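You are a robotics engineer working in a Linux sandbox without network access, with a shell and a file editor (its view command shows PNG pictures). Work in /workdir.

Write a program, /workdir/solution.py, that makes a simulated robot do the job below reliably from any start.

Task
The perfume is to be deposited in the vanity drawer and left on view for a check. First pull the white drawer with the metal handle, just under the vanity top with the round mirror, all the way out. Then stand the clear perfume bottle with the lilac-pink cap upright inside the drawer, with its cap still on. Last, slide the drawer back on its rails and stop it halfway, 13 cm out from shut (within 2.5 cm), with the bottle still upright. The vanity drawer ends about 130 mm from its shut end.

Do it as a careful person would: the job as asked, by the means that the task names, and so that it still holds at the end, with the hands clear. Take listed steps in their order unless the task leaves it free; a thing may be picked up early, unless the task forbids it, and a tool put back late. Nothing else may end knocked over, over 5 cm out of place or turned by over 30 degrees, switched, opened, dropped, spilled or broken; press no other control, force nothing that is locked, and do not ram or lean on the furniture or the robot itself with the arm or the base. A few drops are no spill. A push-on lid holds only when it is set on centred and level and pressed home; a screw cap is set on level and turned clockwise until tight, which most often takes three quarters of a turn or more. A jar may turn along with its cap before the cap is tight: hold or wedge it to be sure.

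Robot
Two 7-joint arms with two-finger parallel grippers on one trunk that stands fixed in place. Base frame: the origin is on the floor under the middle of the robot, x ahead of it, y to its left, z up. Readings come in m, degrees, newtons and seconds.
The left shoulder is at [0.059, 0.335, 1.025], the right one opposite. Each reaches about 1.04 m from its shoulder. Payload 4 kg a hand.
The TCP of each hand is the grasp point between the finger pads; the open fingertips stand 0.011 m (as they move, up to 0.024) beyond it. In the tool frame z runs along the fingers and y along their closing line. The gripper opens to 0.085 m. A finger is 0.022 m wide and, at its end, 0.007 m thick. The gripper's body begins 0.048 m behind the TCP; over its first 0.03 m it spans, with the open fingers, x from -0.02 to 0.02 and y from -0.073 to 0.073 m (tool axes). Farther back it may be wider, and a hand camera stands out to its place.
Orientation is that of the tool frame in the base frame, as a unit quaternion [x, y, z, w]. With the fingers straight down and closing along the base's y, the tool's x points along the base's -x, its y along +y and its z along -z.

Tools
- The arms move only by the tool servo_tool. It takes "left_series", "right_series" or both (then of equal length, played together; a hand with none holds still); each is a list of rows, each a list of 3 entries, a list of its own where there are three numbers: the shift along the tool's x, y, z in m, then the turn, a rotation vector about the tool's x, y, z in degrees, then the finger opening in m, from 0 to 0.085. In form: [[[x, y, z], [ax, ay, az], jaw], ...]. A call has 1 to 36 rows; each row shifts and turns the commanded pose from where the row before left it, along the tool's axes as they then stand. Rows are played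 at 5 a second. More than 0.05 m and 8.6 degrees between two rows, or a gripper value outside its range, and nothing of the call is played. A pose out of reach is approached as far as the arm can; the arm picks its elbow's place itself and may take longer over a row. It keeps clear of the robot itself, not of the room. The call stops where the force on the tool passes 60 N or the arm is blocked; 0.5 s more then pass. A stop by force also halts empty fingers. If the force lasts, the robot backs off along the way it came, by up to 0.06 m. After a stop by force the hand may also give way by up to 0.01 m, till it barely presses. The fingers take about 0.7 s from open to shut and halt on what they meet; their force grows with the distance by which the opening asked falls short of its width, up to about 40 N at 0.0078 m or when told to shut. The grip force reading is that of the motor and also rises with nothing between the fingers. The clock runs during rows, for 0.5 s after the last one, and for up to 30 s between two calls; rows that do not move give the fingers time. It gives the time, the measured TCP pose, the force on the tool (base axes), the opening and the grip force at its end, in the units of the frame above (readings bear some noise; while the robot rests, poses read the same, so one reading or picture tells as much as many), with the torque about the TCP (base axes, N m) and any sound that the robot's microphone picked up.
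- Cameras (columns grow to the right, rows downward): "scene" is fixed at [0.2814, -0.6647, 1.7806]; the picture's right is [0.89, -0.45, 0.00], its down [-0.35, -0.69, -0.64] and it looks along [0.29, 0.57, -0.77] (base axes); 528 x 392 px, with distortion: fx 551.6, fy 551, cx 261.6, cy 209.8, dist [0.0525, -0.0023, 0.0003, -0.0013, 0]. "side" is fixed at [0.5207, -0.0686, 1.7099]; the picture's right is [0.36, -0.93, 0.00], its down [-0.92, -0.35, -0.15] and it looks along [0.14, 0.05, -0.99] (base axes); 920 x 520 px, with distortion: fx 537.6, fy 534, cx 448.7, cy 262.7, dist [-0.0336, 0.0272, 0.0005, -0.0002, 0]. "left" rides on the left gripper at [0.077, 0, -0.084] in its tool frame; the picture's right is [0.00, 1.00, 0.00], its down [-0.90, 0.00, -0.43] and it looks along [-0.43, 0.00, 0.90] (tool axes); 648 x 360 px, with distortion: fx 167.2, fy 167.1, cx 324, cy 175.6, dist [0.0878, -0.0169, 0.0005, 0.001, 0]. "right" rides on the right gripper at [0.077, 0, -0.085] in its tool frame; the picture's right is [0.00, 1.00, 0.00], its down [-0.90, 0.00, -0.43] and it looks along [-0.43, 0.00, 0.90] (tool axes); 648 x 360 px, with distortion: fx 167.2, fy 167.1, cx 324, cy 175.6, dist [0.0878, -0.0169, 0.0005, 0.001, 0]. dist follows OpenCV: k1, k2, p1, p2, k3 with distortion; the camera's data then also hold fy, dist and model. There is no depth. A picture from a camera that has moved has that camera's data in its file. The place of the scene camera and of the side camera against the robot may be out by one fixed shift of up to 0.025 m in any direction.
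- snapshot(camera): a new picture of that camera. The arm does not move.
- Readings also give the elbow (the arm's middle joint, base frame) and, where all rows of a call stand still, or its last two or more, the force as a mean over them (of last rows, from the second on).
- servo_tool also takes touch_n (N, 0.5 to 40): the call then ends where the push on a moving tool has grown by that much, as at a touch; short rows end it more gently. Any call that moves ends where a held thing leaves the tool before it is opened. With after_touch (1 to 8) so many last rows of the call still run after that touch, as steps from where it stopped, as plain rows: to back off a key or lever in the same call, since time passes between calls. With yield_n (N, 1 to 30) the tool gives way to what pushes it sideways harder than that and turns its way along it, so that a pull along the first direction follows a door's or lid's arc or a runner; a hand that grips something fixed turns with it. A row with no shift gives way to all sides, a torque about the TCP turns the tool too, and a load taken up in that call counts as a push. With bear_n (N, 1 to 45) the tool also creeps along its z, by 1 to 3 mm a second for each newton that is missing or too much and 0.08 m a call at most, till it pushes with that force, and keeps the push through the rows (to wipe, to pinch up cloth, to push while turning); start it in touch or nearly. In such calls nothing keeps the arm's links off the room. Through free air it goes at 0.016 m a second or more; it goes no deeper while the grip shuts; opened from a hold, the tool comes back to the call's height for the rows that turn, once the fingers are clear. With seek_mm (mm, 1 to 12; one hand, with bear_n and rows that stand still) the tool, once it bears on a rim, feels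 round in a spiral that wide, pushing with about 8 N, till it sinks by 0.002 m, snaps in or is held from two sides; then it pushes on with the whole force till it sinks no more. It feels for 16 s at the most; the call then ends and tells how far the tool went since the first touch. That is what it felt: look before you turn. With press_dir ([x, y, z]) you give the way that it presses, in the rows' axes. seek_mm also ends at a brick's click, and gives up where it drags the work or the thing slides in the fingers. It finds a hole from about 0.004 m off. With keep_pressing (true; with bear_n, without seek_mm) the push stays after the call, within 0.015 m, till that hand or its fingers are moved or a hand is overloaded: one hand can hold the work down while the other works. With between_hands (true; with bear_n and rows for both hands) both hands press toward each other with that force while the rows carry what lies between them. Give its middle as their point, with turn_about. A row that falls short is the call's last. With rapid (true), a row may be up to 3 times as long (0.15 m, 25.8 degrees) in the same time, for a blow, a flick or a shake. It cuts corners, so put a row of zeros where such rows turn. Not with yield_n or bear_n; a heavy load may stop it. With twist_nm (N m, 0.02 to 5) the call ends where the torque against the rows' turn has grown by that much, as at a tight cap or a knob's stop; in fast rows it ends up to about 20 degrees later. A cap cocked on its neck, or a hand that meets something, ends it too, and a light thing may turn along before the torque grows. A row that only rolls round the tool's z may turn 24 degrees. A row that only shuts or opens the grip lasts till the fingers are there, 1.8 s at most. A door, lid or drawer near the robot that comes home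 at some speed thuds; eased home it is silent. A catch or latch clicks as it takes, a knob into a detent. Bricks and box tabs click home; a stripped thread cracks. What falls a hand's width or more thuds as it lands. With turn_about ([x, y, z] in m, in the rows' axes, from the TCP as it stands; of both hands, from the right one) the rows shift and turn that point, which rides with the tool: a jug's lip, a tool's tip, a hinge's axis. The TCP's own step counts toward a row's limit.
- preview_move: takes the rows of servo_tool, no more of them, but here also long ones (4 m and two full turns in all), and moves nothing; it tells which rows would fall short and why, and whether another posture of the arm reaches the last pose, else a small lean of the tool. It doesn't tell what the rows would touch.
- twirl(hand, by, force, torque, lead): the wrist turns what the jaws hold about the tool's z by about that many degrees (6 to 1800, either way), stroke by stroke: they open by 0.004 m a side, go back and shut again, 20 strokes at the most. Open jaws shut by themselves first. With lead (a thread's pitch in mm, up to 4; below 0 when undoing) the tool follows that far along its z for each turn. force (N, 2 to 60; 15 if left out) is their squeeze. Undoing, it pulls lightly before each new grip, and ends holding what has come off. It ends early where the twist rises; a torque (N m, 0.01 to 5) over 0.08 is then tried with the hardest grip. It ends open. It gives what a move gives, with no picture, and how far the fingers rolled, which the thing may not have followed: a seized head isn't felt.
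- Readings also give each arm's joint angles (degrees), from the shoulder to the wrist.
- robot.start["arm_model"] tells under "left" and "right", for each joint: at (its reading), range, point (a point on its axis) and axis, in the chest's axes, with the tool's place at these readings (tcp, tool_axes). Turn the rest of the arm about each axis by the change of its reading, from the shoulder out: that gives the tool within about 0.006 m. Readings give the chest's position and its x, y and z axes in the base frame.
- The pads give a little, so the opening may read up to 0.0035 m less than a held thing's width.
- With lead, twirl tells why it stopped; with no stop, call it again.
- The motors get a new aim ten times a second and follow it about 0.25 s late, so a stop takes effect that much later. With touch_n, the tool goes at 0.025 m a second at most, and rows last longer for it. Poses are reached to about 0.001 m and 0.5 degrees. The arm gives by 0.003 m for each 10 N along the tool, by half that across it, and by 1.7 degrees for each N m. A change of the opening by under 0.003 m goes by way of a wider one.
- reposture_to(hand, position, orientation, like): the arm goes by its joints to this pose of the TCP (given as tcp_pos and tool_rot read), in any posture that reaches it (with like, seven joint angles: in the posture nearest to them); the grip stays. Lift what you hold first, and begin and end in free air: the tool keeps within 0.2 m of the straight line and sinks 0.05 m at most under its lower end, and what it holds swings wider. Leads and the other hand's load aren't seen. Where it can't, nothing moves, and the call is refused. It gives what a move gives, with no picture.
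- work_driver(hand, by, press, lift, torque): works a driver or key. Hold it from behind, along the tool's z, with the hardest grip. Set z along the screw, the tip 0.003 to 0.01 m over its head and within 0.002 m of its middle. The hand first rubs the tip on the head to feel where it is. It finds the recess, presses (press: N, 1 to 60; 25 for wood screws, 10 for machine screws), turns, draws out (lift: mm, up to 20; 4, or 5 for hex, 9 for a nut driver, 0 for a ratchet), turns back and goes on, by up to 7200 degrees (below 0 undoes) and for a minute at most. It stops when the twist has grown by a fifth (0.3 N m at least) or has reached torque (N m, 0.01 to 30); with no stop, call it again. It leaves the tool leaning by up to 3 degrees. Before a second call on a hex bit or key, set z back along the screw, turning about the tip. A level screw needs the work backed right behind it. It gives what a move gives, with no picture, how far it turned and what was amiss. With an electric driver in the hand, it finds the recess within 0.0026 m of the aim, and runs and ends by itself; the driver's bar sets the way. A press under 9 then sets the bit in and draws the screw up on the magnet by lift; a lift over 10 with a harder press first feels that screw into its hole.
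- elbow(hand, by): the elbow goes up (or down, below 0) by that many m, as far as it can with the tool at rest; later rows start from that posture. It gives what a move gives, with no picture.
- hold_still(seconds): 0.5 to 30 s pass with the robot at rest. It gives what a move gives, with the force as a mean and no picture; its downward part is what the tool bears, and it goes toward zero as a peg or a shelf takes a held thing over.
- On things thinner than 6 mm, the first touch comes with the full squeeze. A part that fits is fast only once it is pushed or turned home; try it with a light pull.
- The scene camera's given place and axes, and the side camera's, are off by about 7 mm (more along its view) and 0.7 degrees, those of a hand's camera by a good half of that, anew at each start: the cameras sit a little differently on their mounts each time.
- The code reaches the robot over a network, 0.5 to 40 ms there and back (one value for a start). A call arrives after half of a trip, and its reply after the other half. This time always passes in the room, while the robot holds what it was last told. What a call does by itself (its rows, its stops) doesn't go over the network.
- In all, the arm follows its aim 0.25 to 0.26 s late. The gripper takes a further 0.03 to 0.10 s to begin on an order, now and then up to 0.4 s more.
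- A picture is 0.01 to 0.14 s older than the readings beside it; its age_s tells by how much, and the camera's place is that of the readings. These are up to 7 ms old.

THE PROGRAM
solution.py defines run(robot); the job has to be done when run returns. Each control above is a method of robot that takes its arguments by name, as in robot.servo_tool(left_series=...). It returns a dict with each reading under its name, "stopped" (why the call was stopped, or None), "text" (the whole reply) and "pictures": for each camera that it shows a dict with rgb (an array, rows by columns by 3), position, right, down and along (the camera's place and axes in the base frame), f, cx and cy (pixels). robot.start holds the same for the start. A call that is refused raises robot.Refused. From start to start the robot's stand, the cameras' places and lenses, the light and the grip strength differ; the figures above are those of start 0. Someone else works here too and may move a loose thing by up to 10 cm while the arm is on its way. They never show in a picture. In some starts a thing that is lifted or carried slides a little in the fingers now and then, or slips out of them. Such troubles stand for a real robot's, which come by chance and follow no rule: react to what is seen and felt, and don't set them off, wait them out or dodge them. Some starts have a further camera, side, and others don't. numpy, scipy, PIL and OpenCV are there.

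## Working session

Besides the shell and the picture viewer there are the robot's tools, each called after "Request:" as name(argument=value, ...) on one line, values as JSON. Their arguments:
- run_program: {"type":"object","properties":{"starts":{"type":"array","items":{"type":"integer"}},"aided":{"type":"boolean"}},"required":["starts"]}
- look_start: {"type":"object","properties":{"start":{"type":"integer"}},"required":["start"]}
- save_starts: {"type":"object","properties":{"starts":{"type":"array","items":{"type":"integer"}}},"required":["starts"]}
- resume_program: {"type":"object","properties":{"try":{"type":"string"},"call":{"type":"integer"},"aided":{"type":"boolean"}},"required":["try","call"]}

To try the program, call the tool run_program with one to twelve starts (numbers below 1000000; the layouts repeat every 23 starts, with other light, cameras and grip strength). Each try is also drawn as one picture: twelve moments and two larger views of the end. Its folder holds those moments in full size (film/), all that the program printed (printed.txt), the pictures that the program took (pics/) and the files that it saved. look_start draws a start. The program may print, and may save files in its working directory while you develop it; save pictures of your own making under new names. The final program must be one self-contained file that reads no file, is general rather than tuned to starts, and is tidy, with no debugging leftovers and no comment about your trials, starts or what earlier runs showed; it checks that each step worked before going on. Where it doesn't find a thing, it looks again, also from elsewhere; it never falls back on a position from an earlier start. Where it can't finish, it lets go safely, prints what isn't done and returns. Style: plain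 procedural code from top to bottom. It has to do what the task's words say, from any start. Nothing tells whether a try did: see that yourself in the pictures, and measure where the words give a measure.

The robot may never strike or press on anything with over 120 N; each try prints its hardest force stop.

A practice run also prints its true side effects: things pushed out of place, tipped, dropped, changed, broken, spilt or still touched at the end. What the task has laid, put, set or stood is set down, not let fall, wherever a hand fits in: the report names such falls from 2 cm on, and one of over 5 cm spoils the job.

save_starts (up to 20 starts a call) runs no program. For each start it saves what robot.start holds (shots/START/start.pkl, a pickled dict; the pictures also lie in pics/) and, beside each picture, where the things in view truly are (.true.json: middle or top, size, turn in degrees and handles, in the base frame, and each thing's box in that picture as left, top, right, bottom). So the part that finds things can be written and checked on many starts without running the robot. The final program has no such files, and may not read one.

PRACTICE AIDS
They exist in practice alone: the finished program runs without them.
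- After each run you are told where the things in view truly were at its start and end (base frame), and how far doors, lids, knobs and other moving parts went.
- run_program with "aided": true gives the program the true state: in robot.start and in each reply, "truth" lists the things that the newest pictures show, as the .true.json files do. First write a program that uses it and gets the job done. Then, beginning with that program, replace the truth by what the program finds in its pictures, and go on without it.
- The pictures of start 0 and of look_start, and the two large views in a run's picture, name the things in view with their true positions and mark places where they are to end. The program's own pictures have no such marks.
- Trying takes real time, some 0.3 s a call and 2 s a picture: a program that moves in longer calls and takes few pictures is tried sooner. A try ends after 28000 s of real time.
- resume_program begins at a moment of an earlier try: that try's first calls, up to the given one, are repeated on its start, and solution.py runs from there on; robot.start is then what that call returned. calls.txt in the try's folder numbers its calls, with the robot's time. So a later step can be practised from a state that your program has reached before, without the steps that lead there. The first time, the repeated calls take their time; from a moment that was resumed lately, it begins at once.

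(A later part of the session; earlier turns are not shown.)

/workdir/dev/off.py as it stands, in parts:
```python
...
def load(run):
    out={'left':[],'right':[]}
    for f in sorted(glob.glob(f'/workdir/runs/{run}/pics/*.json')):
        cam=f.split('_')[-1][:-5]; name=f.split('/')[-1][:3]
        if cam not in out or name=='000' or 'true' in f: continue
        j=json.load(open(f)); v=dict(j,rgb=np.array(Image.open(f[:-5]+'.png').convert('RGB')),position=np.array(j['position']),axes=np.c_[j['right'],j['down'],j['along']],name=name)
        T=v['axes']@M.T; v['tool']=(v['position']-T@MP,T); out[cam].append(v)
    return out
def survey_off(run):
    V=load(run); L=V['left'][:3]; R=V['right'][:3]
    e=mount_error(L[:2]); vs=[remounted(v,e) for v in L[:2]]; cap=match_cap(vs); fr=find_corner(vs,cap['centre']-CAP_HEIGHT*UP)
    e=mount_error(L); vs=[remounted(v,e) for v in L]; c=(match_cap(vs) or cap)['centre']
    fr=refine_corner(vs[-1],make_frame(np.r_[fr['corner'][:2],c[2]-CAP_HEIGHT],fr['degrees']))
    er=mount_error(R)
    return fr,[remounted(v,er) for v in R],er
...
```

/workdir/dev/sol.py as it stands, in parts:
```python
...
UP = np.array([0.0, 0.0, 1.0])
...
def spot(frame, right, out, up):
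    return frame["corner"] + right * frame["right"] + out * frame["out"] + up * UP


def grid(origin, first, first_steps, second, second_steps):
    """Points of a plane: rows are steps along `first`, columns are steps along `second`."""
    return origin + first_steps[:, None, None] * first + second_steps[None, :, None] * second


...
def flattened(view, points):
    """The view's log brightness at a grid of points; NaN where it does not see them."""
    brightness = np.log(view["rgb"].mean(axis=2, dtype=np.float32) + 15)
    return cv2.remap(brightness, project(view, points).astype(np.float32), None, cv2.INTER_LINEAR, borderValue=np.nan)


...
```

View /workdir/dev/m2.png

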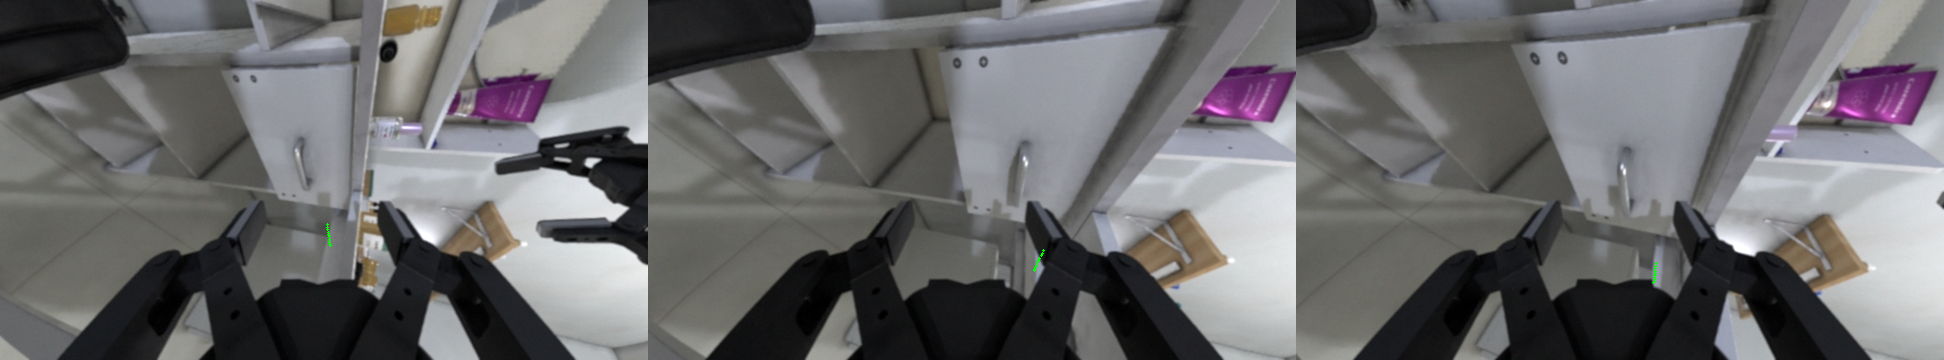

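```bash
cd /workdir/dev && cat > hd_cache.py <<'E'
from off import *
import pickle,os
from multiprocessing import Pool
def f(run):
    try:
        V=load(run)
        if len(V['right'])<3 or len(V['left'])<3: return None
        fr,R,er=survey_off(run)
        return run,fr,R
    except Exception as e: return None
if __name__=='__main__':
    runs=[r for r in sorted(os.listdir('/workdir/runs')) if r[:3]>='008']
    D=[d for d in Pool(8).map(f,runs) if d]
    print(len(runs),len(D)); pickle.dump(D,open('hd.pkl','wb'))
E
OMP_NUM_THREADS=1 python hd_cache.py; cat > hd.py <<'E'
from off import *
import pickle,sys
from multiprocessing import Pool
rights, ups = np.arange(-0.2, 0.12, 0.002), np.arange(-0.19, -0.02, 0.001); outs=np.arange(-0.03, 0.031, 0.0025)
def vol(R,fr,kind):
    S=[]
    for out in outs:
        points = grid(spot(fr, 0, out, 0), fr["right"], rights, UP, ups)
        slopes = ndimage.gaussian_filter1d([flattened(view, points) for view in R], 1.0, axis=2, order=1)
        a=np.minimum(abs(np.nan_to_num(slopes)), 0.1)
        busy = abs(ndimage.uniform_filter(a, (1, 3, 13)))
        score = ndimage.uniform_filter1d(busy.prod(axis=0) ** (1 / len(R)), 45, axis=0)
        if kind>=1:
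            around=ndimage.uniform_filter(a.mean(axis=0),(45,13))
            score=score-np.maximum(np.roll(around,24,1),np.roll(around,-24,1))*(1 if kind==1 else 0.5)
        S.append(score*((ups > -0.16) & (ups < -0.05)))
    return np.array(S)
def f(d):
    run,fr,R=d; res=[]
    O,Rr,U=np.meshgrid(outs,rights,ups,indexing='ij')
    near=(abs(Rr+0.026)<0.05)&(abs(U+0.1)<0.02)
    for kind in (0,1,2):
        S=vol(R,fr,kind); i=np.unravel_index((S*near).argmax(),S.shape); j=np.unravel_index((S*~near).argmax(),S.shape)
        res.append((S[i],S[j],Rr[i],O[i],U[i],Rr[j],U[j]))
    return run,res
if __name__=='__main__':
    D=pickle.load(open('hd.pkl','rb')); Rs=Pool(8).map(f,D)
    for k in range(3):
        A=np.array([r[k] for _,r in Rs]); ratio=A[:,1]/A[:,0]; o=np.argsort(-ratio)[:4]
        print('kind',k,'true score',A[:,0].min().round(4),np.median(A[:,0]).round(4),'false max',A[:,1].max().round(4),'ratio median',np.median(ratio).round(2))
        print('  pos min',A[:,2:5].min(0),'max',A[:,2:5].max(0))
        for i in o: print('   ',Rs[i][0],ratio[i].round(2),A[i])
E
OMP_NUM_THREADS=1 python hd.py
```

```text
63 58
kind 0 true score 0.0344 0.0464 false max 0.0416 ratio median 0.74
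  pos min [-0.04   -0.0225 -0.106 ] max [-0.014  -0.0075 -0.096 ]
    015_start211 1.03 [ 0.0403  0.0413 -0.026  -0.0125 -0.1     0.118  -0.056 ]
    010_start13 0.98 [ 0.0416  0.0408 -0.026  -0.01   -0.1     0.118  -0.055 ]
    014_start141 0.97 [ 0.0344  0.0334 -0.02   -0.0175 -0.1     0.118  -0.058 ]
    015_start208 0.96 [ 0.0387  0.0373 -0.024  -0.0125 -0.102   0.118  -0.058 ]
kind 1 true score 0.0267 0.0381 false max 0.0271 ratio median 0.66
  pos min [-0.044  -0.0225 -0.106 ] max [-0.014  -0.0075 -0.097 ]
    014_start141 0.77 [ 0.0267  0.0205 -0.038  -0.0125 -0.102  -0.078  -0.1   ]
    012_start129 0.75 [ 0.033   0.0249 -0.044  -0.01   -0.102  -0.078  -0.102 ]
    013_start133 0.75 [ 0.0283  0.0213 -0.026  -0.015  -0.097  -0.078  -0.098 ]
    015_start206 0.74 [ 0.0305  0.0227 -0.03   -0.01   -0.101  -0.078  -0.099 ]
kind 2 true score 0.0304 0.0423 false max 0.0298 ratio median 0.66
  pos min [-0.044  -0.0225 -0.106 ] max [-0.014  -0.0075 -0.097 ]
    015_start211 0.83 [ 0.0359  0.0298 -0.028  -0.0125 -0.102   0.118  -0.054 ]
    014_start141 0.83 [ 0.0304  0.0252 -0.038  -0.0125 -0.102   0.118  -0.058 ]
    010_start13 0.78 [ 0.0374  0.0293 -0.024  -0.0125 -0.102   0.118  -0.054 ]
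    013_start138 0.77 [ 0.038   0.0291 -0.028  -0.01   -0.102   0.118  -0.057 ]
```

```bash
cd /workdir; cat dev/sol.py
```

```text
"""Pull the vanity drawer out, stand the perfume bottle in it and slide the drawer halfway back.

The left hand looks over the vanity and carries the bottle; the right hand works the drawer.
Places at the vanity are given as (right, out, up), in metres, from the inner corner where its
front edge meets the table beside it. Headings are degrees about the base's z axis.
"""

import itertools

import cv2
import numpy as np
from scipy import ndimage, optimize
from scipy.spatial.transform import Rotation

UP = np.array([0.0, 0.0, 1.0])

# The bottle.
CAP_TOP_RADIUS = 0.0107
CAP_FOOT_RADIUS = 0.0090
CAP_LENGTH = 0.031
CAP_HEIGHT = 0.0695                # of its centre, above the bottle's foot
CAP_TINT = np.array([0.10, 0.15])  # log of red and of blue over green, against white
BODY_THICKNESS = 0.027
GRASP_HEIGHT = 0.038
CARRY_HEIGHT = 0.03

# The vanity and its drawer.
SHELF_EDGE = -0.26
HALFWAY = 0.13
DRAWER_FLOOR = -0.174
BAR_LENGTH = 0.09

# The robot.
OPEN = 0.085
WRIST_LENGTH = 0.31
WRIST_REACH = 0.725
LEFT_POSTURE = [0, 30, -20, 95, 0, 40, 20]
LOOKOUTS = [
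    [(0.60, 0.17, 1.03), (0.58, 0.00, 1.00)],
    [(0.55, 0.05, 1.04), (0.54, 0.22, 1.04)],
    [(0.62, -0.10, 1.03), (0.65, 0.07, 1.03)],
    [(0.45, 0.30, 1.05), (0.47, 0.12, 1.05)],
]
MOUNT_SPREAD = np.array([0.004, 0.004, 0.008, 0.007, 0.007, 0.007])
# Outline of one open finger and half of the palm: an edge's ends in tool axes, and points to take on it.
GRIPPER_EDGES = [
    ((0.0096, 0.0508, 0.0103), (0.0096, 0.0425, 0.0103), 4),
    ((0.0096, 0.0425, 0.0103), (-0.0096, 0.0425, 0.0103), 7),
    ((-0.0096, 0.0425, 0.0103), (-0.0096, 0.0425, -0.0275), 12),
    ((0.0096, 0.0508, 0.0053), (0.0096, 0.0508, 0.0103), 2),
    ((0.0113, 0.0153, -0.0489), (0.0113, 0.0078, -0.0489), 8),
    ((0.0113, 0.0078, -0.0489), (0.0113, 0.0, -0.0510), 5),
    ((0.0113, 0.0153, -0.0519), (0.0113, 0.0153, -0.0489), 3),
    ((-0.0096, 0.0425, -0.0275), (-0.0096, 0.0465, -0.0275), 2),
]


class NotDone(Exception):
    """A step cannot be finished."""


# ---------------------------------------------------------------- geometry

def unit(vector):
    return vector / np.linalg.norm(vector, axis=-1, keepdims=True)


def heading(degrees):
    return np.array([np.cos(np.radians(degrees)), np.sin(np.radians(degrees)), 0.0])


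def circle(count):
    return np.array([heading(360 * index / count)[:2] for index in range(count)])


COMPASS = circle(24)
RING = circle(36)


def tilt_of(axis):
    return np.degrees(np.arccos(np.clip(axis[2], -1, 1)))


def make_frame(corner, degrees):
    return {"corner": corner, "top": corner[2], "degrees": degrees,
            "right": heading(degrees), "out": heading(degrees - 90)}


def spot(frame, right, out, up):
    return frame["corner"] + right * frame["right"] + out * frame["out"] + up * UP


def grid(origin, first, first_steps, second, second_steps):
    """Points of a plane: rows are steps along `first`, columns are steps along `second`."""
    return origin + first_steps[:, None, None] * first + second_steps[None, :, None] * second


def pointing(degrees, lean):
    """Direction that leans from straight down towards a heading."""
    return heading(degrees) * np.sin(np.radians(lean)) - UP * np.cos(np.radians(lean))


def leaning(degrees, lean):
    """Tool axes with the fingers side by side, leaning towards a heading, and the camera above them."""
    z, y = pointing(degrees, lean), heading(degrees - 90)
    return np.c_[np.cross(y, z), y, z]


def facing_drawer(frame, dip):
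    """Tool axes with one finger above the other, pointing at the drawer from the side away from the table."""
    z, x = pointing(frame["degrees"] + 70, 90 - dip), heading(frame["degrees"] + 160)
    return np.c_[x, np.cross(z, x), z]


# ---------------------------------------------------------------- hand cameras

def project(view, points):
    """Pixel coordinates of points; those beyond the lens's range land far outside the picture."""
    local = (points - view["position"]) @ view["axes"]
    depth = np.maximum(local[..., 2], 1e-3)
    x, y = local[..., 0] / depth, local[..., 1] / depth
    k1, k2, p1, p2, k3 = view["dist"]
    r2 = x * x + y * y
    gain = 1 + r2 * (k1 + r2 * (k2 + r2 * k3))
    column = view["f"] * (x * gain + 2 * p1 * x * y + p2 * (r2 + 2 * x * x)) + view["cx"]
    row = view["fy"] * (y * gain + p1 * (r2 + 2 * y * y) + 2 * p2 * x * y) + view["cy"]
    return np.where((r2 < 4.5)[..., None], np.stack([column, row], -1), -1000.0)


def unproject(view, pixel, depth):
    lens = np.array([[view["f"], 0, view["cx"]], [0, view["fy"], view["cy"]], [0, 0, 1]])
    x, y = cv2.undistortPoints(np.array([[pixel]], float), lens, np.array(view["dist"], float))[0, 0]
    return view["position"] + depth * view["axes"] @ [x, y, 1.0]


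def sample(image, pixels):
    return ndimage.map_coordinates(image, [pixels[..., 1], pixels[..., 0]], order=1, mode="nearest")


def flattened(view, points):
    """The view's log brightness at a grid of points; NaN where it does not see them."""
    brightness = np.log(view["rgb"].mean(axis=2, dtype=np.float32) + 15)
    return cv2.remap(brightness, project(view, points).astype(np.float32), None, cv2.INTER_LINEAR, borderValue=np.nan)


def remounted(view, error):
    """The view with its camera shifted along and turned about its own axes."""
    return dict(view, position=view["position"] + view["axes"] @ error[:3],
                axes=view["axes"] @ Rotation.from_rotvec(error[3:]).as_matrix())


def gripper_outline():
    """Points on the open gripper's outline and the outline's direction at each, in tool axes."""
    points, directions = [], []
    for start, end, count in GRIPPER_EDGES:
        margin = 0.25 if count < 6 else 0.12
        line = np.array(start) + np.outer(np.linspace(margin, 1 - margin, count), np.subtract(end, start))
        along = np.tile(unit(np.subtract(end, start)), (count, 1))
        points += [line, line * [1, -1, 1]]
        directions += [along, along * [-1, 1, -1]]
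    return np.vstack(points), np.vstack(directions)


def mount_error(views):
    """How a hand camera really sits on its mount, from the outline of the open gripper in its views."""
    place, turn = views[0]["tool"]
    camera = dict(views[0], position=turn.T @ (views[0]["position"] - place), axes=turn.T @ views[0]["axes"])
    grey = ndimage.gaussian_filter(np.mean([view["rgb"].mean(axis=2) for view in views], axis=0), 0.6)
    points, directions = gripper_outline()
    outward = unit(project(camera, points + 1e-4 * directions) - project(camera, points))[:, ::-1] * [-1, 1]

    across, along = np.arange(-12, 12.1, 1), np.arange(-24, 24.1, 1.5)
    shifts = np.array(list(itertools.product(across, across, along))) / 1000
    pixels = project(camera, points - (shifts @ camera["axes"].T)[:, None])
    soft = np.log(ndimage.gaussian_filter(grey, 1.0) + 15)
    contrast = np.minimum(sample(soft, pixels + 2.5 * outward) - sample(soft, pixels - 2.5 * outward), 0.7)
    error = np.r_[shifts[contrast.mean(axis=1).argmax()], 0, 0, 0]

    def misfit(trial, edge, usable):
        gaps = ((project(remounted(camera, trial), points) - edge) * outward).sum(axis=1)
        return np.r_[gaps * usable / 0.3, trial / MOUNT_SPREAD]

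    for reach in (4, 3, 2.5):
        steps = np.arange(-reach, reach + 0.01, 0.1)
        pixels = project(remounted(camera, error), points)
        trail = pixels[:, None] + steps[:, None] * outward[:, None]
        slope = sample(grey, trail + 0.75 * outward[:, None]) - sample(grey, trail - 0.75 * outward[:, None])
        peak = steps[slope.argmax(axis=1)]
        weight = np.maximum(slope - 0.6 * slope.max(axis=1)[:, None], 0) * (abs(steps - peak[:, None]) < 2)
        edge = pixels + (weight @ steps / (weight.sum(axis=1) + 1e-9))[:, None] * outward
        usable = (slope.max(axis=1) > 6) & (abs(peak) < reach - 0.35)
        error = optimize.least_squares(misfit, error, args=(edge, usable), loss="soft_l1", x_scale=MOUNT_SPREAD).x
    return error


# ---------------------------------------------------------------- seeing the cap

def lilac_patches(view):
    """The cap-coloured patches that lie wholly in a view.

    Each has its extent in every compass direction, and tells in which of them no glare hides its edge.
    """
    levels = np.log(cv2.GaussianBlur(view["rgb"].astype(np.float32), (0, 0), 0.7) + 4)
    tint = levels[..., ::2] - levels[..., 1:2]
    tint -= np.median(tint[levels[..., 1] >= np.percentile(levels[..., 1], 70)], axis=0)
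    lilac = cv2.resize((tint / CAP_TINT).min(axis=2).astype(np.float32), None, fx=2, fy=2)
    glare = ndimage.maximum_filter((view["rgb"].max(axis=2) > 248).astype(float), 3)
    disc = cv2.getStructuringElement(cv2.MORPH_ELLIPSE, (9, 9))
    labels, _ = ndimage.label(cv2.morphologyEx((lilac > 0.5).astype(np.uint8), cv2.MORPH_OPEN, disc))
    patches = []
    for index, box in enumerate(ndimage.find_objects(labels), 1):
        rows, columns = np.nonzero(labels[box] == index)
        cut_off = any(side.start == 0 or side.stop == size for side, size in zip(box, lilac.shape))
        if cut_off or len(rows) < 120 or np.median(lilac[box][rows, columns]) > 1.6:
            continue
        pixels = np.c_[columns + box[1].start, rows + box[0].start] / 2 - 0.25
        reaches = pixels @ COMPASS.T
        clear = sample(glare, pixels[reaches.argmax(axis=0)]) == 0
        if clear.mean() > 0.3:
            patches.append({"view": view, "size": len(rows), "middle": pixels.mean(axis=0),
                            "extent": reaches.max(axis=0) + 0.2, "clear": clear})
    return sorted(patches, key=lambda patch: -patch["size"])[:4]


def cap_extent(view, centre, axis):
    """The extent in every compass direction that a cap would have in a view."""
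    side = unit(np.cross(axis, [0.6, 0.8, 0.3]))
    ring = RING @ np.array([side, np.cross(axis, side)])
    rims = np.vstack([CAP_TOP_RADIUS * ring + axis * CAP_LENGTH / 2, CAP_FOOT_RADIUS * ring - axis * CAP_LENGTH / 2])
    return (project(view, centre + rims) @ COMPASS.T).max(axis=0)


def fit_cap(patches, lean_spread=0.001, height=None):
    """The cap that explains the patches best: its centre, its axis and the misfit in pixels."""
    view, extent = patches[0]["view"], patches[0]["extent"]
    width = extent.reshape(2, -1).sum(axis=0).min()
    guess = unproject(view, patches[0]["middle"], 2 * CAP_TOP_RADIUS * view["f"] / width)

    def axis(trial):
        return Rotation.from_rotvec([trial[3], trial[4], 0]).apply(UP)

    def gaps(trial):
        return np.concatenate([(cap_extent(patch["view"], trial[:3], axis(trial)) - patch["extent"])[patch["clear"]]
                               for patch in patches])

    def misfit(trial):
        return np.r_[gaps(trial), trial[3:] / lean_spread, 0 if height is None else (trial[2] - height) / 0.0005]

    scale = [0.001] * 3 + [min(lean_spread, 0.05)] * 2
    best = optimize.least_squares(misfit, np.r_[guess, 0, 0], x_scale=scale, max_nfev=40).x
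    return {"centre": best[:3], "axis": axis(best), "misfit": np.sqrt(np.mean(gaps(best) ** 2))}


def best_fit(fits):
    return min(fits, key=lambda fit: fit["misfit"], default=None)


def match_cap(views, lean_spread=0.001):
    """The cap on which all views agree, or None."""
    fits = [fit_cap(patches, lean_spread) for patches in itertools.product(*map(lilac_patches, views))]
    return best_fit(fit for fit in fits if fit["misfit"] < 1.4)


def standing_cap(view, level):
    """The cap of a bottle that stands on a level, from a single view, or None."""
    fits = [fit_cap([patch], height=level + CAP_HEIGHT) for patch in lilac_patches(view)]
    return best_fit(fit for fit in fits
                    if fit["misfit"] * np.linalg.norm(fit["centre"] - view["position"]) / view["f"] < 0.0015)


def stands_on(cap, level):
    return tilt_of(cap["axis"]) < 20 and abs(cap["centre"][2] - CAP_HEIGHT - level) < 0.028


# ---------------------------------------------------------------- seeing the furniture

def find_corner(views, near):
    """The vanity's frame from the two edges that all views show in the level plane through `near`, or None."""
    steps, edge_cells = np.arange(-0.45, 0.451, 0.003), 70
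    close = abs(steps) < 0.3
    best_score, best = 0.02, None
    for degrees in range(-90, 1, 2):
        points = grid(near, heading(degrees), steps, heading(degrees - 90), steps)
        flats = ndimage.gaussian_filter([flattened(view, points) for view in views], (0, 1, 1))
        brighter_right = np.clip(np.nan_to_num(np.gradient(flats, axis=1)), 0, 0.04).min(axis=0)
        darker_out = np.clip(np.nan_to_num(-np.gradient(flats, axis=2)), 0, 0.04).min(axis=0)
        front = ndimage.uniform_filter1d(darker_out, edge_cells, axis=0, origin=edge_cells // 2 - 1)
        table = ndimage.uniform_filter1d(brighter_right, edge_cells, axis=1, origin=-edge_cells // 2)
        score = np.sqrt(abs(front * table)) * np.outer(close, close & (steps > 0))
        peak = np.unravel_index(score.argmax(), score.shape)
        if score[peak] > best_score:
            best_score, best = score[peak], make_frame(points[peak], degrees)
    return best


def edge_line(view, start, along, brighter):
    """Offset and slope of the brightness step that runs near a line, and the share of it that is seen."""
    lengths, offsets = np.arange(0.02, 0.18, 0.004), np.arange(-0.02, 0.0201, 0.0005)
    flat = flattened(view, grid(start, along, lengths, brighter, offsets))
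    rise = np.nan_to_num(ndimage.gaussian_filter1d(flat, 2, axis=1, order=1))
    found, clear = offsets[rise.argmax(axis=1)], rise.max(axis=1) > 0.008
    offset, slope = optimize.least_squares(lambda line: (line[0] + line[1] * lengths - found) * clear,
                                           [np.median(found), 0.0], loss="cauchy", f_scale=0.001).x
    return offset, slope, np.mean(clear & (abs(offset + slope * lengths - found) < 0.0015))


def refine_corner(view, frame):
    """The frame fitted to the two edges in a view from above their corner, or None if they are not there."""
    front, front_slope, front_seen = edge_line(view, frame["corner"], -frame["right"], -frame["out"])
    table, table_slope, table_seen = edge_line(view, frame["corner"], frame["out"], frame["right"])
    if min(front_seen, table_seen) < 0.5 or abs(table_slope + front_slope) > 0.05:
        return None
    return make_frame(spot(frame, table, -front, 0), frame["degrees"] + np.degrees(table_slope - front_slope) / 2)


def find_handle(views, frame):
    """The middle of the level bar that all views show under the vanity's edge, or None."""
    rights, ups = np.arange(-0.2, 0.12, 0.002), np.arange(-0.19, -0.02, 0.001)
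    best_score, best = 0.025, None
    for out in np.arange(-0.03, 0.031, 0.0025):
        points = grid(spot(frame, 0, out, 0), frame["right"], rights, UP, ups)
        slopes = ndimage.gaussian_filter1d([flattened(view, points) for view in views], 1.0, axis=2, order=1)
        busy = abs(ndimage.uniform_filter(np.minimum(abs(np.nan_to_num(slopes)), 0.1), (1, 3, 13)))
< truncated lines 325-357 >
...t["robot"].servo_tool(**{hand + "_series": rows[first:first + 36]}, **guards)
        if bot["reading"]["stopped"]:
            return True
    return False


def travel(bot, hand, target, axes=None):
    """Move a hand through what should be free air."""
    if move(bot, hand, np.array(target), axes):
        raise NotDone(f"the {hand} arm was stopped on its way ({bot['reading']['stopped']})")


def set_jaw(bot, hand, width, **guards):
    bot["jaw"][hand] = float(width)
    rows = [[[0, 0, 0], [0, 0, 0], float(width)]] * 4
    bot["reading"] = bot["robot"].servo_tool(**{hand + "_series": rows}, **guards)


def raw_view(bot, hand):
    picture = bot["robot"].snapshot(camera=hand)["pictures"][hand]
    return dict(picture, position=np.array(picture["position"]), tool=(place_of(bot, hand), axes_of(bot, hand)),
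                axes=np.c_[picture["right"], picture["down"], picture["along"]])


def look(bot, hand):
    return remounted(raw_view(bot, hand), bot["mount"][hand])


def look_from(bot, hand, places, axes):
    """Take views with the hand open and calibrate its camera on them; returns all such views so far."""
    for place in places:
        travel(bot, hand, place, axes)
        bot["open_views"][hand].append(raw_view(bot, hand))
    bot["mount"][hand] = mount_error(bot["open_views"][hand])
    return [remounted(view, bot["mount"][hand]) for view in bot["open_views"][hand]]


def survey(bot):
    """Find the vanity's frame and the centre of the perfume's cap."""
    travel(bot, "right", (0.45, -0.30, 1.00))
    travel(bot, "left", (0.47, 0.20, 1.05))
    bot["reading"] = bot["robot"].reposture_to(hand="left", position=[0.55, 0.20, 1.03], like=LEFT_POSTURE,
                                               orientation=Rotation.from_matrix(leaning(-30, 25)).as_quat().tolist())
    for places in LOOKOUTS:
        views = look_from(bot, "left", places, leaning(-30, 25))[-2:]
        cap = match_cap(views)
        frame = find_corner(views, cap["centre"] - CAP_HEIGHT * UP) if cap else None
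        if not frame:
            continue
        views = look_from(bot, "left", [spot(frame, -0.03, -0.005, 0.18)], leaning(frame["degrees"], 25))[-3:]
        centre = (match_cap(views) or cap)["centre"]
        corner = np.r_[frame["corner"][:2], centre[2] - CAP_HEIGHT]
        frame = refine_corner(views[-1], make_frame(corner, frame["degrees"]))
        if frame:
            return frame, centre
    raise NotDone("the vanity and the perfume on it were not found")


# ---------------------------------------------------------------- the drawer

def holds_handle(bot):
    return bot["jaw"]["right"] == 0 and 0.005 < opening(bot, "right") < 0.02


def leave_handle(bot):
    set_jaw(bot, "right", 0.04)
    travel(bot, "right", place_of(bot, "right") - 0.08 * axes_of(bot, "right")[:, 2])


def take_handle(bot, frame):
    """Find the handle, touch the front so that the drawer is surely at its shut end, and grip the bar."""
    axes = facing_drawer(frame, 15)
    travel(bot, "right", spot(frame, -0.135, 0.25, 0.105), facing_drawer(frame, 35))
    for aside in (0.0, -0.03, 0.015):
        bot["jaw"]["right"] = OPEN
        places = [spot(frame, right + aside, out, up)
                  for right, out, up in ((-0.105, 0.12, -0.025), (-0.085, 0.09, -0.135), (-0.075, 0.06, -0.085))]
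        handle = find_handle(look_from(bot, "right", places, axes)[-3:], frame)
        if handle is None:
            continue
        aim = handle - 0.018 * frame["right"]
        bot["jaw"]["right"] = 0.04
        travel(bot, "right", aim - 0.045 * axes[:, 2], axes)
        if move(bot, "right", aim + 0.03 * axes[:, 2], axes, step=0.005, touch_n=6):
            move(bot, "right", place_of(bot, "right") - 0.006 * axes[:, 2])
            set_jaw(bot, "right", 0, yield_n=3)
            if holds_handle(bot):
                return
        leave_handle(bot)
    raise NotDone("the drawer's handle could not be gripped")


def pull_drawer_out(bot, frame):
    """Pull until the drawer stays at its stop; returns the way that it has come."""
    shut = place_of(bot, "right")
    for _ in range(5):
        before = place_of(bot, "right")
        stopped = move(bot, "right", before + 0.3 * frame["out"], step=0.01, touch_n=12, yield_n=5)
        if not holds_handle(bot):
            raise NotDone("the handle slipped out of the fingers")
        if stopped and np.linalg.norm(place_of(bot, "right") - before) < 0.005:
            stroke = place_of(bot, "right") - shut
            if np.linalg.norm(stroke) < 1.8 * HALFWAY:
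                raise NotDone("the drawer sticks before it is all the way out")
            return stroke
    raise NotDone("the drawer's stop was not found")


def slide_drawer_halfway(bot, stroke):
    target = place_of(bot, "right") - stroke + HALFWAY * unit(stroke)
    for _ in range(3):
        move(bot, "right", target, step=0.008, touch_n=15)
        if holds_handle(bot) and abs((place_of(bot, "right") - target) @ unit(stroke)) < 0.005:
            return
    raise NotDone("the drawer does not slide back to halfway")


# ---------------------------------------------------------------- the bottle

def find_bottle(bot, frame, near):
    """The cap of the standing bottle, looked for around a place first, then all over the top and the drawer."""
    right = np.clip((near - frame["corner"]) @ frame["right"] - 0.09, -0.25, -0.08)
    out = np.clip((near - frame["corner"]) @ frame["out"], -0.10, 0.10)
    places = [(right, out + 0.10), (right, out - 0.03), (-0.20, 0.0), (-0.20, 0.12), (-0.08, 0.13),
              (-0.05, 0.02), (-0.07, -0.12), (-0.20, -0.12), (-0.30, -0.03)]
    bot["jaw"]["left"] = OPEN
    views, trouble = [], "the perfume is nowhere to be seen"
    for right, out in places:
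        travel(bot, "left", spot(frame, right, out, 0.15), leaning(frame["degrees"], 30))
        views.append(look(bot, "left"))
        cap = match_cap(views[-2:], lean_spread=1.0) if len(views) > 1 else None
        if cap and (stands_on(cap, frame["top"]) or stands_on(cap, frame["top"] + DRAWER_FLOOR)):
            return cap
        if cap:
            trouble = "the perfume has fallen over"
    raise NotDone(trouble)


def reaching_way(bot, frame, target):
    """Heading and lean of the steepest left hand that reaches a place and keeps clear of the shelf behind it."""
    start = bot["robot"].start
    shoulder = np.add(start["chest position"], start["arm_model"]["left"]["point"][1])
    gap = (target - frame["corner"]) @ frame["out"] - SHELF_EDGE
    least_swivel = np.interp(gap, [0.045, 0.09], [45, 0])
    least_lean = np.interp(gap, [0.025, 0.05], [55, 30])
    for swivel, lean in itertools.product(least_swivel + np.array([0, 15, 25]), np.arange(least_lean, 56, 2.5)):
        wrist = target - WRIST_LENGTH * pointing(frame["degrees"] + swivel, lean)
        if np.linalg.norm(wrist - shoulder) < WRIST_REACH:
            return frame["degrees"] + swivel, lean
    raise NotDone("the perfume is out of reach")


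def grip_bottle(bot, frame, cap):
    """Close the left hand on the body of the standing bottle; returns the hand's lean, or None without a hold."""
    for _ in range(4):
        planned = cap["centre"]
        body = np.r_[planned[:2], frame["top"] + GRASP_HEIGHT]
        degrees, lean = reaching_way(bot, frame, body)
        axes = leaning(degrees, lean)
        hover = body - 0.05 * heading(degrees) + 0.10 * UP
        travel(bot, "left", hover, axes)
        cap = standing_cap(look(bot, "left"), frame["top"])
        if not cap:
            return None
        if np.linalg.norm(cap["centre"] - planned) < 0.008:
            break
    else:
        return None
    body[:2] = cap["centre"][:2]
    touched = move(bot, "left", body, axes, step=0.01, touch_n=5)
    cap = standing_cap(look(bot, "left"), frame["top"])
    if cap and not touched and np.linalg.norm(cap["centre"][:2] - body[:2]) < 0.008:
        move(bot, "left", np.r_[cap["centre"][:2], body[2]], axes)
        set_jaw(bot, "left", 0)
        if 0.022 < opening(bot, "left") < 0.048:
            bot["in_hand"] = {"foot": axes.T @ (-GRASP_HEIGHT * UP), "axis": axes.T @ UP}
            return lean
        set_jaw(bot, "left", OPEN)
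    travel(bot, "left", hover, axes)
    return None


def holds_bottle(bot):
    return bot["jaw"]["left"] == 0 and opening(bot, "left") > 0.012


def check_hold(bot):
    """True if the bottle is still in the fingers; looks how it sits there now."""
    if not holds_bottle(bot):
        return False
    view = look(bot, "left")
    place, axes = view["tool"]
    fits = [fit_cap([patch], lean_spread=0.3) for patch in lilac_patches(view)]
    cap = best_fit(fit for fit in fits if fit["misfit"] < 3 and np.linalg.norm(fit["centre"] - place) < 0.06)
    if cap:
        foot = cap["centre"] - CAP_HEIGHT * cap["axis"]
        bot["in_hand"] = {"foot": axes.T @ (foot - place), "axis": axes.T @ cap["axis"]}
    return True


def held_foot(bot):
    return place_of(bot, "left") + axes_of(bot, "left") @ bot["in_hand"]["foot"]


def well_held(bot):
    depth = place_of(bot, "left")[2] - held_foot(bot)[2]
    return depth < GRASP_HEIGHT + 0.012 and tilt_of(axes_of(bot, "left") @ bot["in_hand"]["axis"]) < 12


def righted(bot, axes, limit):
    """Tool axes turned, by at most `limit` degrees, so that a bottle that has tipped in the fingers hangs upright."""
    axis = axes @ bot["in_hand"]["axis"]
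    if tilt_of(axis) < 8:
        return axes
    turn = unit(np.cross(axis, UP)) * min(tilt_of(axis), limit)
    return Rotation.from_rotvec(turn, degrees=True).as_matrix() @ axes


def carry(bot, foot, axes):
    """Bring the held bottle's foot to a place; True if the bottle is still held there."""
    move(bot, "left", foot - axes @ bot["in_hand"]["foot"], axes, step=0.02)
    return check_hold(bot)


def set_down(bot, level):
    """Lower the bottle by touch until it rests on a level."""
    for _ in range(4):
        depth = max(held_foot(bot)[2] - level, 0) + 0.015
        touched = move(bot, "left", place_of(bot, "left") - depth * UP, step=0.004, touch_n=2.5)
        if not check_hold(bot) or (touched and held_foot(bot)[2] < level + 0.012):
            return
    raise NotDone("the perfume could not be brought to rest")


def release_bottle(bot, frame):
    """Open the fingers just clear of the bottle and draw them up and away."""
    set_jaw(bot, "left", min(max(opening(bot, "left"), BODY_THICKNESS) + 0.015, OPEN))
    place = place_of(bot, "left")
    move(bot, "left", place + 0.08 * UP, step=0.01, touch_n=8)
    travel(bot, "left", np.r_[place[:2], frame["top"] + 0.14] + 0.03 * frame["out"])


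def stand_on_vanity(bot, frame, foot, axes):
    """Stand the held bottle on the vanity top, under a given place of its foot."""
    if carry(bot, np.r_[foot[:2], max(foot[2], frame["top"] + 0.005)], righted(bot, axes, 25)):
        set_down(bot, frame["top"])


def handy_spot(frame):
    """A free place for the bottle's foot, just over the vanity top and within easy reach."""
    return spot(frame, -0.02, -0.07, CARRY_HEIGHT)


def deliver_bottle(bot, frame, lean, pulled, may_regrip):
    """Stand the gripped bottle in the drawer, or on the vanity top if it needs a better grip first."""
    axes = axes_of(bot, "left")
    if not carry(bot, held_foot(bot) + CARRY_HEIGHT * UP, axes):
        return
    if lean > 35:
        stand_on_vanity(bot, frame, handy_spot(frame), axes)
        return

    # The hand goes down midway between the drawer's side wall and the table that overhangs the drawer.
    right, out = -0.051 + 0.001 * (lean - 30), pulled - 0.097
    if well_held(bot) and not carry(bot, spot(frame, right, -0.05, CARRY_HEIGHT), axes):
        return
    if may_regrip and not well_held(bot):
        stand_on_vanity(bot, frame, held_foot(bot), axes)
        return
    axes = leaning(frame["degrees"] - 45, lean)
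    if carry(bot, spot(frame, right, out, CARRY_HEIGHT), axes):
        move(bot, "left", spot(frame, right, out, DRAWER_FLOOR + 0.125), righted(bot, axes, 5), step=0.02)
    if check_hold(bot):
        set_down(bot, frame["top"] + DRAWER_FLOOR)


def stand_bottle_in_drawer(bot, frame, near, pulled):
    """Returns the cap once the bottle is seen standing in the drawer."""
    for attempt in range(8):
        cap = find_bottle(bot, frame, near)
        if stands_on(cap, frame["top"] + DRAWER_FLOOR):
            return cap
        lean = grip_bottle(bot, frame, cap)
        near = cap["centre"]
        if lean:
            deliver_bottle(bot, frame, lean, pulled, may_regrip=attempt < 5)
            near = place_of(bot, "left")
            release_bottle(bot, frame)
    raise NotDone("the perfume could not be brought into the drawer")


# ---------------------------------------------------------------- the job

def check_end(bot, frame, cap, pulled):
    """See that the bottle still stands and has ridden in with the drawer; returns how far out the drawer is."""
    after = find_bottle(bot, frame, cap["centre"] - (pulled - HALFWAY) * frame["out"])
    if not stands_on(after, frame["top"] + DRAWER_FLOOR):
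        raise NotDone("the perfume no longer stands in the drawer")
    out = pulled + (after["centre"] - cap["centre"]) @ frame["out"]
    if abs(out - HALFWAY) > 0.02:
        raise NotDone(f"the drawer seems to be {1000 * out:.0f} mm out")
    return out


def let_go(bot, frame):
    """Stand a held bottle back on the vanity top and take both hands off."""
    try:
        if holds_bottle(bot):
            move(bot, "left", np.r_[place_of(bot, "left")[:2], frame["top"] + 0.11], step=0.01, touch_n=10)
            stand_on_vanity(bot, frame, handy_spot(frame), leaning(frame["degrees"], 30))
            release_bottle(bot, frame)
        if bot["jaw"]["right"] == 0:
            leave_handle(bot)
    except (NotDone, bot["robot"].Refused) as trouble:
        print(f"The hands could not be cleared: {trouble}.")


def run(robot):
    bot = {"robot": robot, "reading": robot.start, "jaw": {"left": OPEN, "right": OPEN},
           "mount": {}, "open_views": {"left": [], "right": []}, "in_hand": None}
    to_do = ["pulling the drawer out", "standing the perfume in it", "leaving it halfway out"]
    frame = None
    try:
        frame, near = survey(bot)
        take_handle(bot, frame)
        stroke = pull_drawer_out(bot, frame)
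        to_do.pop(0)

        pulled = np.linalg.norm(stroke)
        frame = make_frame(frame["corner"], np.degrees(np.arctan2(stroke[1], stroke[0])) + 90)
        cap = stand_bottle_in_drawer(bot, frame, near, pulled)
        to_do.pop(0)

        slide_drawer_halfway(bot, stroke)
        leave_handle(bot)
        out = check_end(bot, frame, cap, pulled)
        print(f"Done: the perfume stands in the drawer, which is {1000 * out:.0f} mm out.")
    except (NotDone, robot.Refused) as trouble:
        let_go(bot, frame)
        print(f"Stopped because {trouble}. Not done: {'; '.join(to_do)}.")
```

```bash
cd /workdir; cat dev/hd.py; echo ------; cat dev/off.py; echo -----; cat dev/wrap.py; ls; ls dev
```

```text
from off import *
import pickle,sys
from multiprocessing import Pool
rights, ups = np.arange(-0.2, 0.12, 0.002), np.arange(-0.19, -0.02, 0.001); outs=np.arange(-0.03, 0.031, 0.0025)
def vol(R,fr,kind):
    S=[]
    for out in outs:
        points = grid(spot(fr, 0, out, 0), fr["right"], rights, UP, ups)
        slopes = ndimage.gaussian_filter1d([flattened(view, points) for view in R], 1.0, axis=2, order=1)
        a=np.minimum(abs(np.nan_to_num(slopes)), 0.1)
        busy = abs(ndimage.uniform_filter(a, (1, 3, 13)))
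        score = ndimage.uniform_filter1d(busy.prod(axis=0) ** (1 / len(R)), 45, axis=0)
        if kind>=1:
            around=ndimage.uniform_filter(a.mean(axis=0),(45,13))
            score=score-np.maximum(np.roll(around,24,1),np.roll(around,-24,1))*(1 if kind==1 else 0.5)
        S.append(score*((ups > -0.16) & (ups < -0.05)))
    return np.array(S)
def f(d):
    run,fr,R=d; res=[]
    O,Rr,U=np.meshgrid(outs,rights,ups,indexing='ij')
    near=(abs(Rr+0.026)<0.05)&(abs(U+0.1)<0.02)
    for kind in (0,1,2):
        S=vol(R,fr,kind); i=np.unravel_index((S*near).argmax(),S.shape); j=np.unravel_index((S*~near).argmax(),S.shape)
        res.append((S[i],S[j],Rr[i],O[i],U[i],Rr[j],U[j]))
    return run,res
if __name__=='__main__':
    D=pickle.load(open('hd.pkl','rb')); Rs=Pool(8).map(f,D)
    for k in range(3):
        A=np.array([r[k] for _,r in Rs]); ratio=A[:,1]/A[:,0]; o=np.argsort(-ratio)[:4]
        print('kind',k,'true score',A[:,0].min().round(4),np.median(A[:,0]).round(4),'false max',A[:,1].max().round(4),'ratio median',np.median(ratio).round(2))
        print('  pos min',A[:,2:5].min(0),'max',A[:,2:5].max(0))
        for i in o: print('   ',Rs[i][0],ratio[i].round(2),A[i])
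------
import json,glob,numpy as np,cv2,sol
from sol import *
from PIL import Image
np.set_printoptions(precision=4,suppress=True,linewidth=170)
M=np.array([[0,-.9027,-.4302],[1,0,0],[0,-.4302,.9027]]); MP=np.array([.0772,0,-.0847])
def load(run):
    out={'left':[],'right':[]}
    for f in sorted(glob.glob(f'/workdir/runs/{run}/pics/*.json')):
        cam=f.split('_')[-1][:-5]; name=f.split('/')[-1][:3]
        if cam not in out or name=='000' or 'true' in f: continue
        j=json.load(open(f)); v=dict(j,rgb=np.array(Image.open(f[:-5]+'.png').convert('RGB')),position=np.array(j['position']),axes=np.c_[j['right'],j['down'],j['along']],name=name)
        T=v['axes']@M.T; v['tool']=(v['position']-T@MP,T); out[cam].append(v)
    return out
def survey_off(run):
    V=load(run); L=V['left'][:3]; R=V['right'][:3]
    e=mount_error(L[:2]); vs=[remounted(v,e) for v in L[:2]]; cap=match_cap(vs); fr=find_corner(vs,cap['centre']-CAP_HEIGHT*UP)
    e=mount_error(L); vs=[remounted(v,e) for v in L]; c=(match_cap(vs) or cap)['centre']
    fr=refine_corner(vs[-1],make_frame(np.r_[fr['corner'][:2],c[2]-CAP_HEIGHT],fr['degrees']))
    er=mount_error(R)
    return fr,[remounted(v,er) for v in R],er
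if __name__=='__main__':
    fr,R,er=survey_off('015_start211'); h=find_handle(R,fr); B=np.c_[fr['right'],fr['out'],UP]
    print(fr['corner'],fr['degrees'],er,h,(h-fr['corner'])@B)
    ims=[]
    for v in R:
        im=v['rgb'][:,:,::-1].astype(float); im=np.clip(im*220/np.percentile(im,98),0,255).astype('u1').copy()
        for p in project(v,np.linspace(h-.045*fr['right'],h+.045*fr['right'],10)): cv2.circle(im,tuple(p.round().astype(int)),1,(0,255,0),-1)
        ims.append(im)
    cv2.imwrite('m2.png',np.hstack(ims))
-----


# ---- development wrapper ----
import pickle, inspect, functools
np.set_printoptions(precision=4, suppress=True, linewidth=200)
LOG, PICS = [], []
def _short(x):
    if isinstance(x, dict): return {k: _short(v) for k, v in x.items() if k in ('corner', 'degrees', 'centre', 'axis', 'misfit')}
    if isinstance(x, (tuple, list)): return [_short(v) for v in x if not (isinstance(v, dict) and 'corner' not in v and 'misfit' not in v)]
    if isinstance(x, np.ndarray): return np.round(x, 4).tolist() if x.size < 7 else '..'
    if isinstance(x, float): return round(float(x), 4)
    return x
def _trace(f):
    @functools.wraps(f)
    def g(*a, **k):
        r = f(*a, **k); LOG.append(f'> {f.__name__} {_short(r)}'); return r
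    return g
for _n in 'mount_error match_cap find_corner refine_corner find_handle standing_cap reaching_way held_foot well_held grip_bottle pull_drawer_out'.split():
    if _n in globals(): globals()[_n] = _trace(globals()[_n])
class Rec:
    def __init__(s, r): s.r = r; s.start = r.start; s.Refused = r.Refused; s.n = 0
    def __getattr__(s, name):
        def call(**k):
            who = '/'.join(f.function for f in inspect.stack()[1:6] if f.function not in ('g', 'move', 'run', '_run', 'raw_view', 'look', 'travel'))[:40]
            r = getattr(s.r, name)(**k); s.n += 1
            if name == 'preview_move': LOG.append(f'{s.n} preview {r["text"][:200]}'); return r
            h = k.get('hand') or k.get('camera') or ('left' if 'left_series' in k else 'right')
            if name == 'snapshot':
                PICS.append((str(s.n), h, r['pictures'][h], dict(s.last, truth=r.get('truth'))))
                t = [f"{t['name'][8:]} {t['centre']} y{t['yaw']} t{t['tilt']}" for t in r.get('truth') or [] if t['name'].startswith('perfume')]
                LOG.append(f'{s.n} snap {h} {who} {t}')
            else:
                s.last = {q: v for q, v in r.items() if q not in ('pictures', 'truth')}
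                LOG.append(f"{s.n} t{r['t']} {h[0]} {who} p{r[h+'_tcp_pos']} F{r[h+'_contact_force']} T{r[h+'_wrist_torque']} o{r[h+'_opening']} g{r[h+'_grasp_force']} {(r['stopped'] or '')[:110]}")
            return r
        return call
_run = run
def run(robot):
    try: _run(Rec(robot))
    finally:
        open('log.txt', 'w').write('\n'.join(LOG) + '\n'); pickle.dump(PICS, open('pics.pkl', 'wb'))
dev
pics
runs
shots
solution.py
start0
act.py
base.py
c1.py
c10.py
c11.py
c2.py
c3.py
c4.py
c5.py
c6.py
c7.py
c8.py
c9.py
cal.pkl
cal.py
clr.py
data.py
ev.py
geo.py
hd.pkl
hd.py
hd_cache.py
kin.py
m1.png
m2.png
mont.py
off.py
per.py
plan.py
plan2.py
pm.py
prelude.py
sol.py
sol_v1.py
summ.py
t1.py
t2.py
t3.py
t4.py
t5.py
t6.py
t7.py
tv.py
wrap.py
z1.py
z2.py
z3.py
z4.py
z5.py
```

```bash
cd /workdir; sed -n 312,362p dev/sol.py; cat dev/hd_cache.py; nproc
```

```text
        return None
    return make_frame(spot(frame, table, -front, 0), frame["degrees"] + np.degrees(table_slope - front_slope) / 2)


def find_handle(views, frame):
    """The middle of the level bar that all views show under the vanity's edge, or None."""
    rights, ups = np.arange(-0.2, 0.12, 0.002), np.arange(-0.19, -0.02, 0.001)
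    best_score, best = 0.025, None
    for out in np.arange(-0.03, 0.031, 0.0025):
        points = grid(spot(frame, 0, out, 0), frame["right"], rights, UP, ups)
        slopes = ndimage.gaussian_filter1d([flattened(view, points) for view in views], 1.0, axis=2, order=1)
        busy = abs(ndimage.uniform_filter(np.minimum(abs(np.nan_to_num(slopes)), 0.1), (1, 3, 13)))
        score = ndimage.uniform_filter1d(busy.prod(axis=0) ** (1 / len(views)), round(BAR_LENGTH / 0.002), axis=0)
        score *= (ups > -0.16) & (ups < -0.05)
        peak = np.unravel_index(score.argmax(), score.shape)
        if score[peak] > best_score:
            best_score, best = score[peak], points[peak]
    return best


# ---------------------------------------------------------------- moving and looking

def place_of(bot, hand):
    return np.array(bot["reading"][hand + "_tcp_pos"])


def axes_of(bot, hand):
    return Rotation.from_quat(bot["reading"][hand + "_tool_rot"]).as_matrix()


def opening(bot, hand):
    return bot["reading"][hand + "_opening"]


def move(bot, hand, target, axes=None, step=0.04, **guards):
    """Move a hand along a straight line; True if something stopped it on the way."""
    shift, turn = target - place_of(bot, hand), axes_of(bot, hand)
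    swing = np.zeros(3) if axes is None else Rotation.from_matrix(turn.T @ axes).as_rotvec(degrees=True)
    count = int(np.ceil(max(1, np.linalg.norm(shift) / step, np.linalg.norm(swing) / 7.5)))
    rows = []
    for _ in range(count):
        rows.append([(turn.T @ shift / count).tolist(), (swing / count).tolist(), bot["jaw"][hand]])
        turn = turn @ Rotation.from_rotvec(swing / count, degrees=True).as_matrix()
    for first in range(0, count, 36):
        bot["reading"] = bot["robot"].servo_tool(**{hand + "_series": rows[first:first + 36]}, **guards)
        if bot["reading"]["stopped"]:
            return True
    return False


def travel(bot, hand, target, axes=None):
from off import *
import pickle,os
from multiprocessing import Pool
def f(run):
    try:
        V=load(run)
        if len(V['right'])<3 or len(V['left'])<3: return None
        fr,R,er=survey_off(run)
        return run,fr,R
    except Exception as e: return None
if __name__=='__main__':
    runs=[r for r in sorted(os.listdir('/workdir/runs')) if r[:3]>='008']
    D=[d for d in Pool(8).map(f,runs) if d]
    print(len(runs),len(D)); pickle.dump(D,open('hd.pkl','wb'))
2
```

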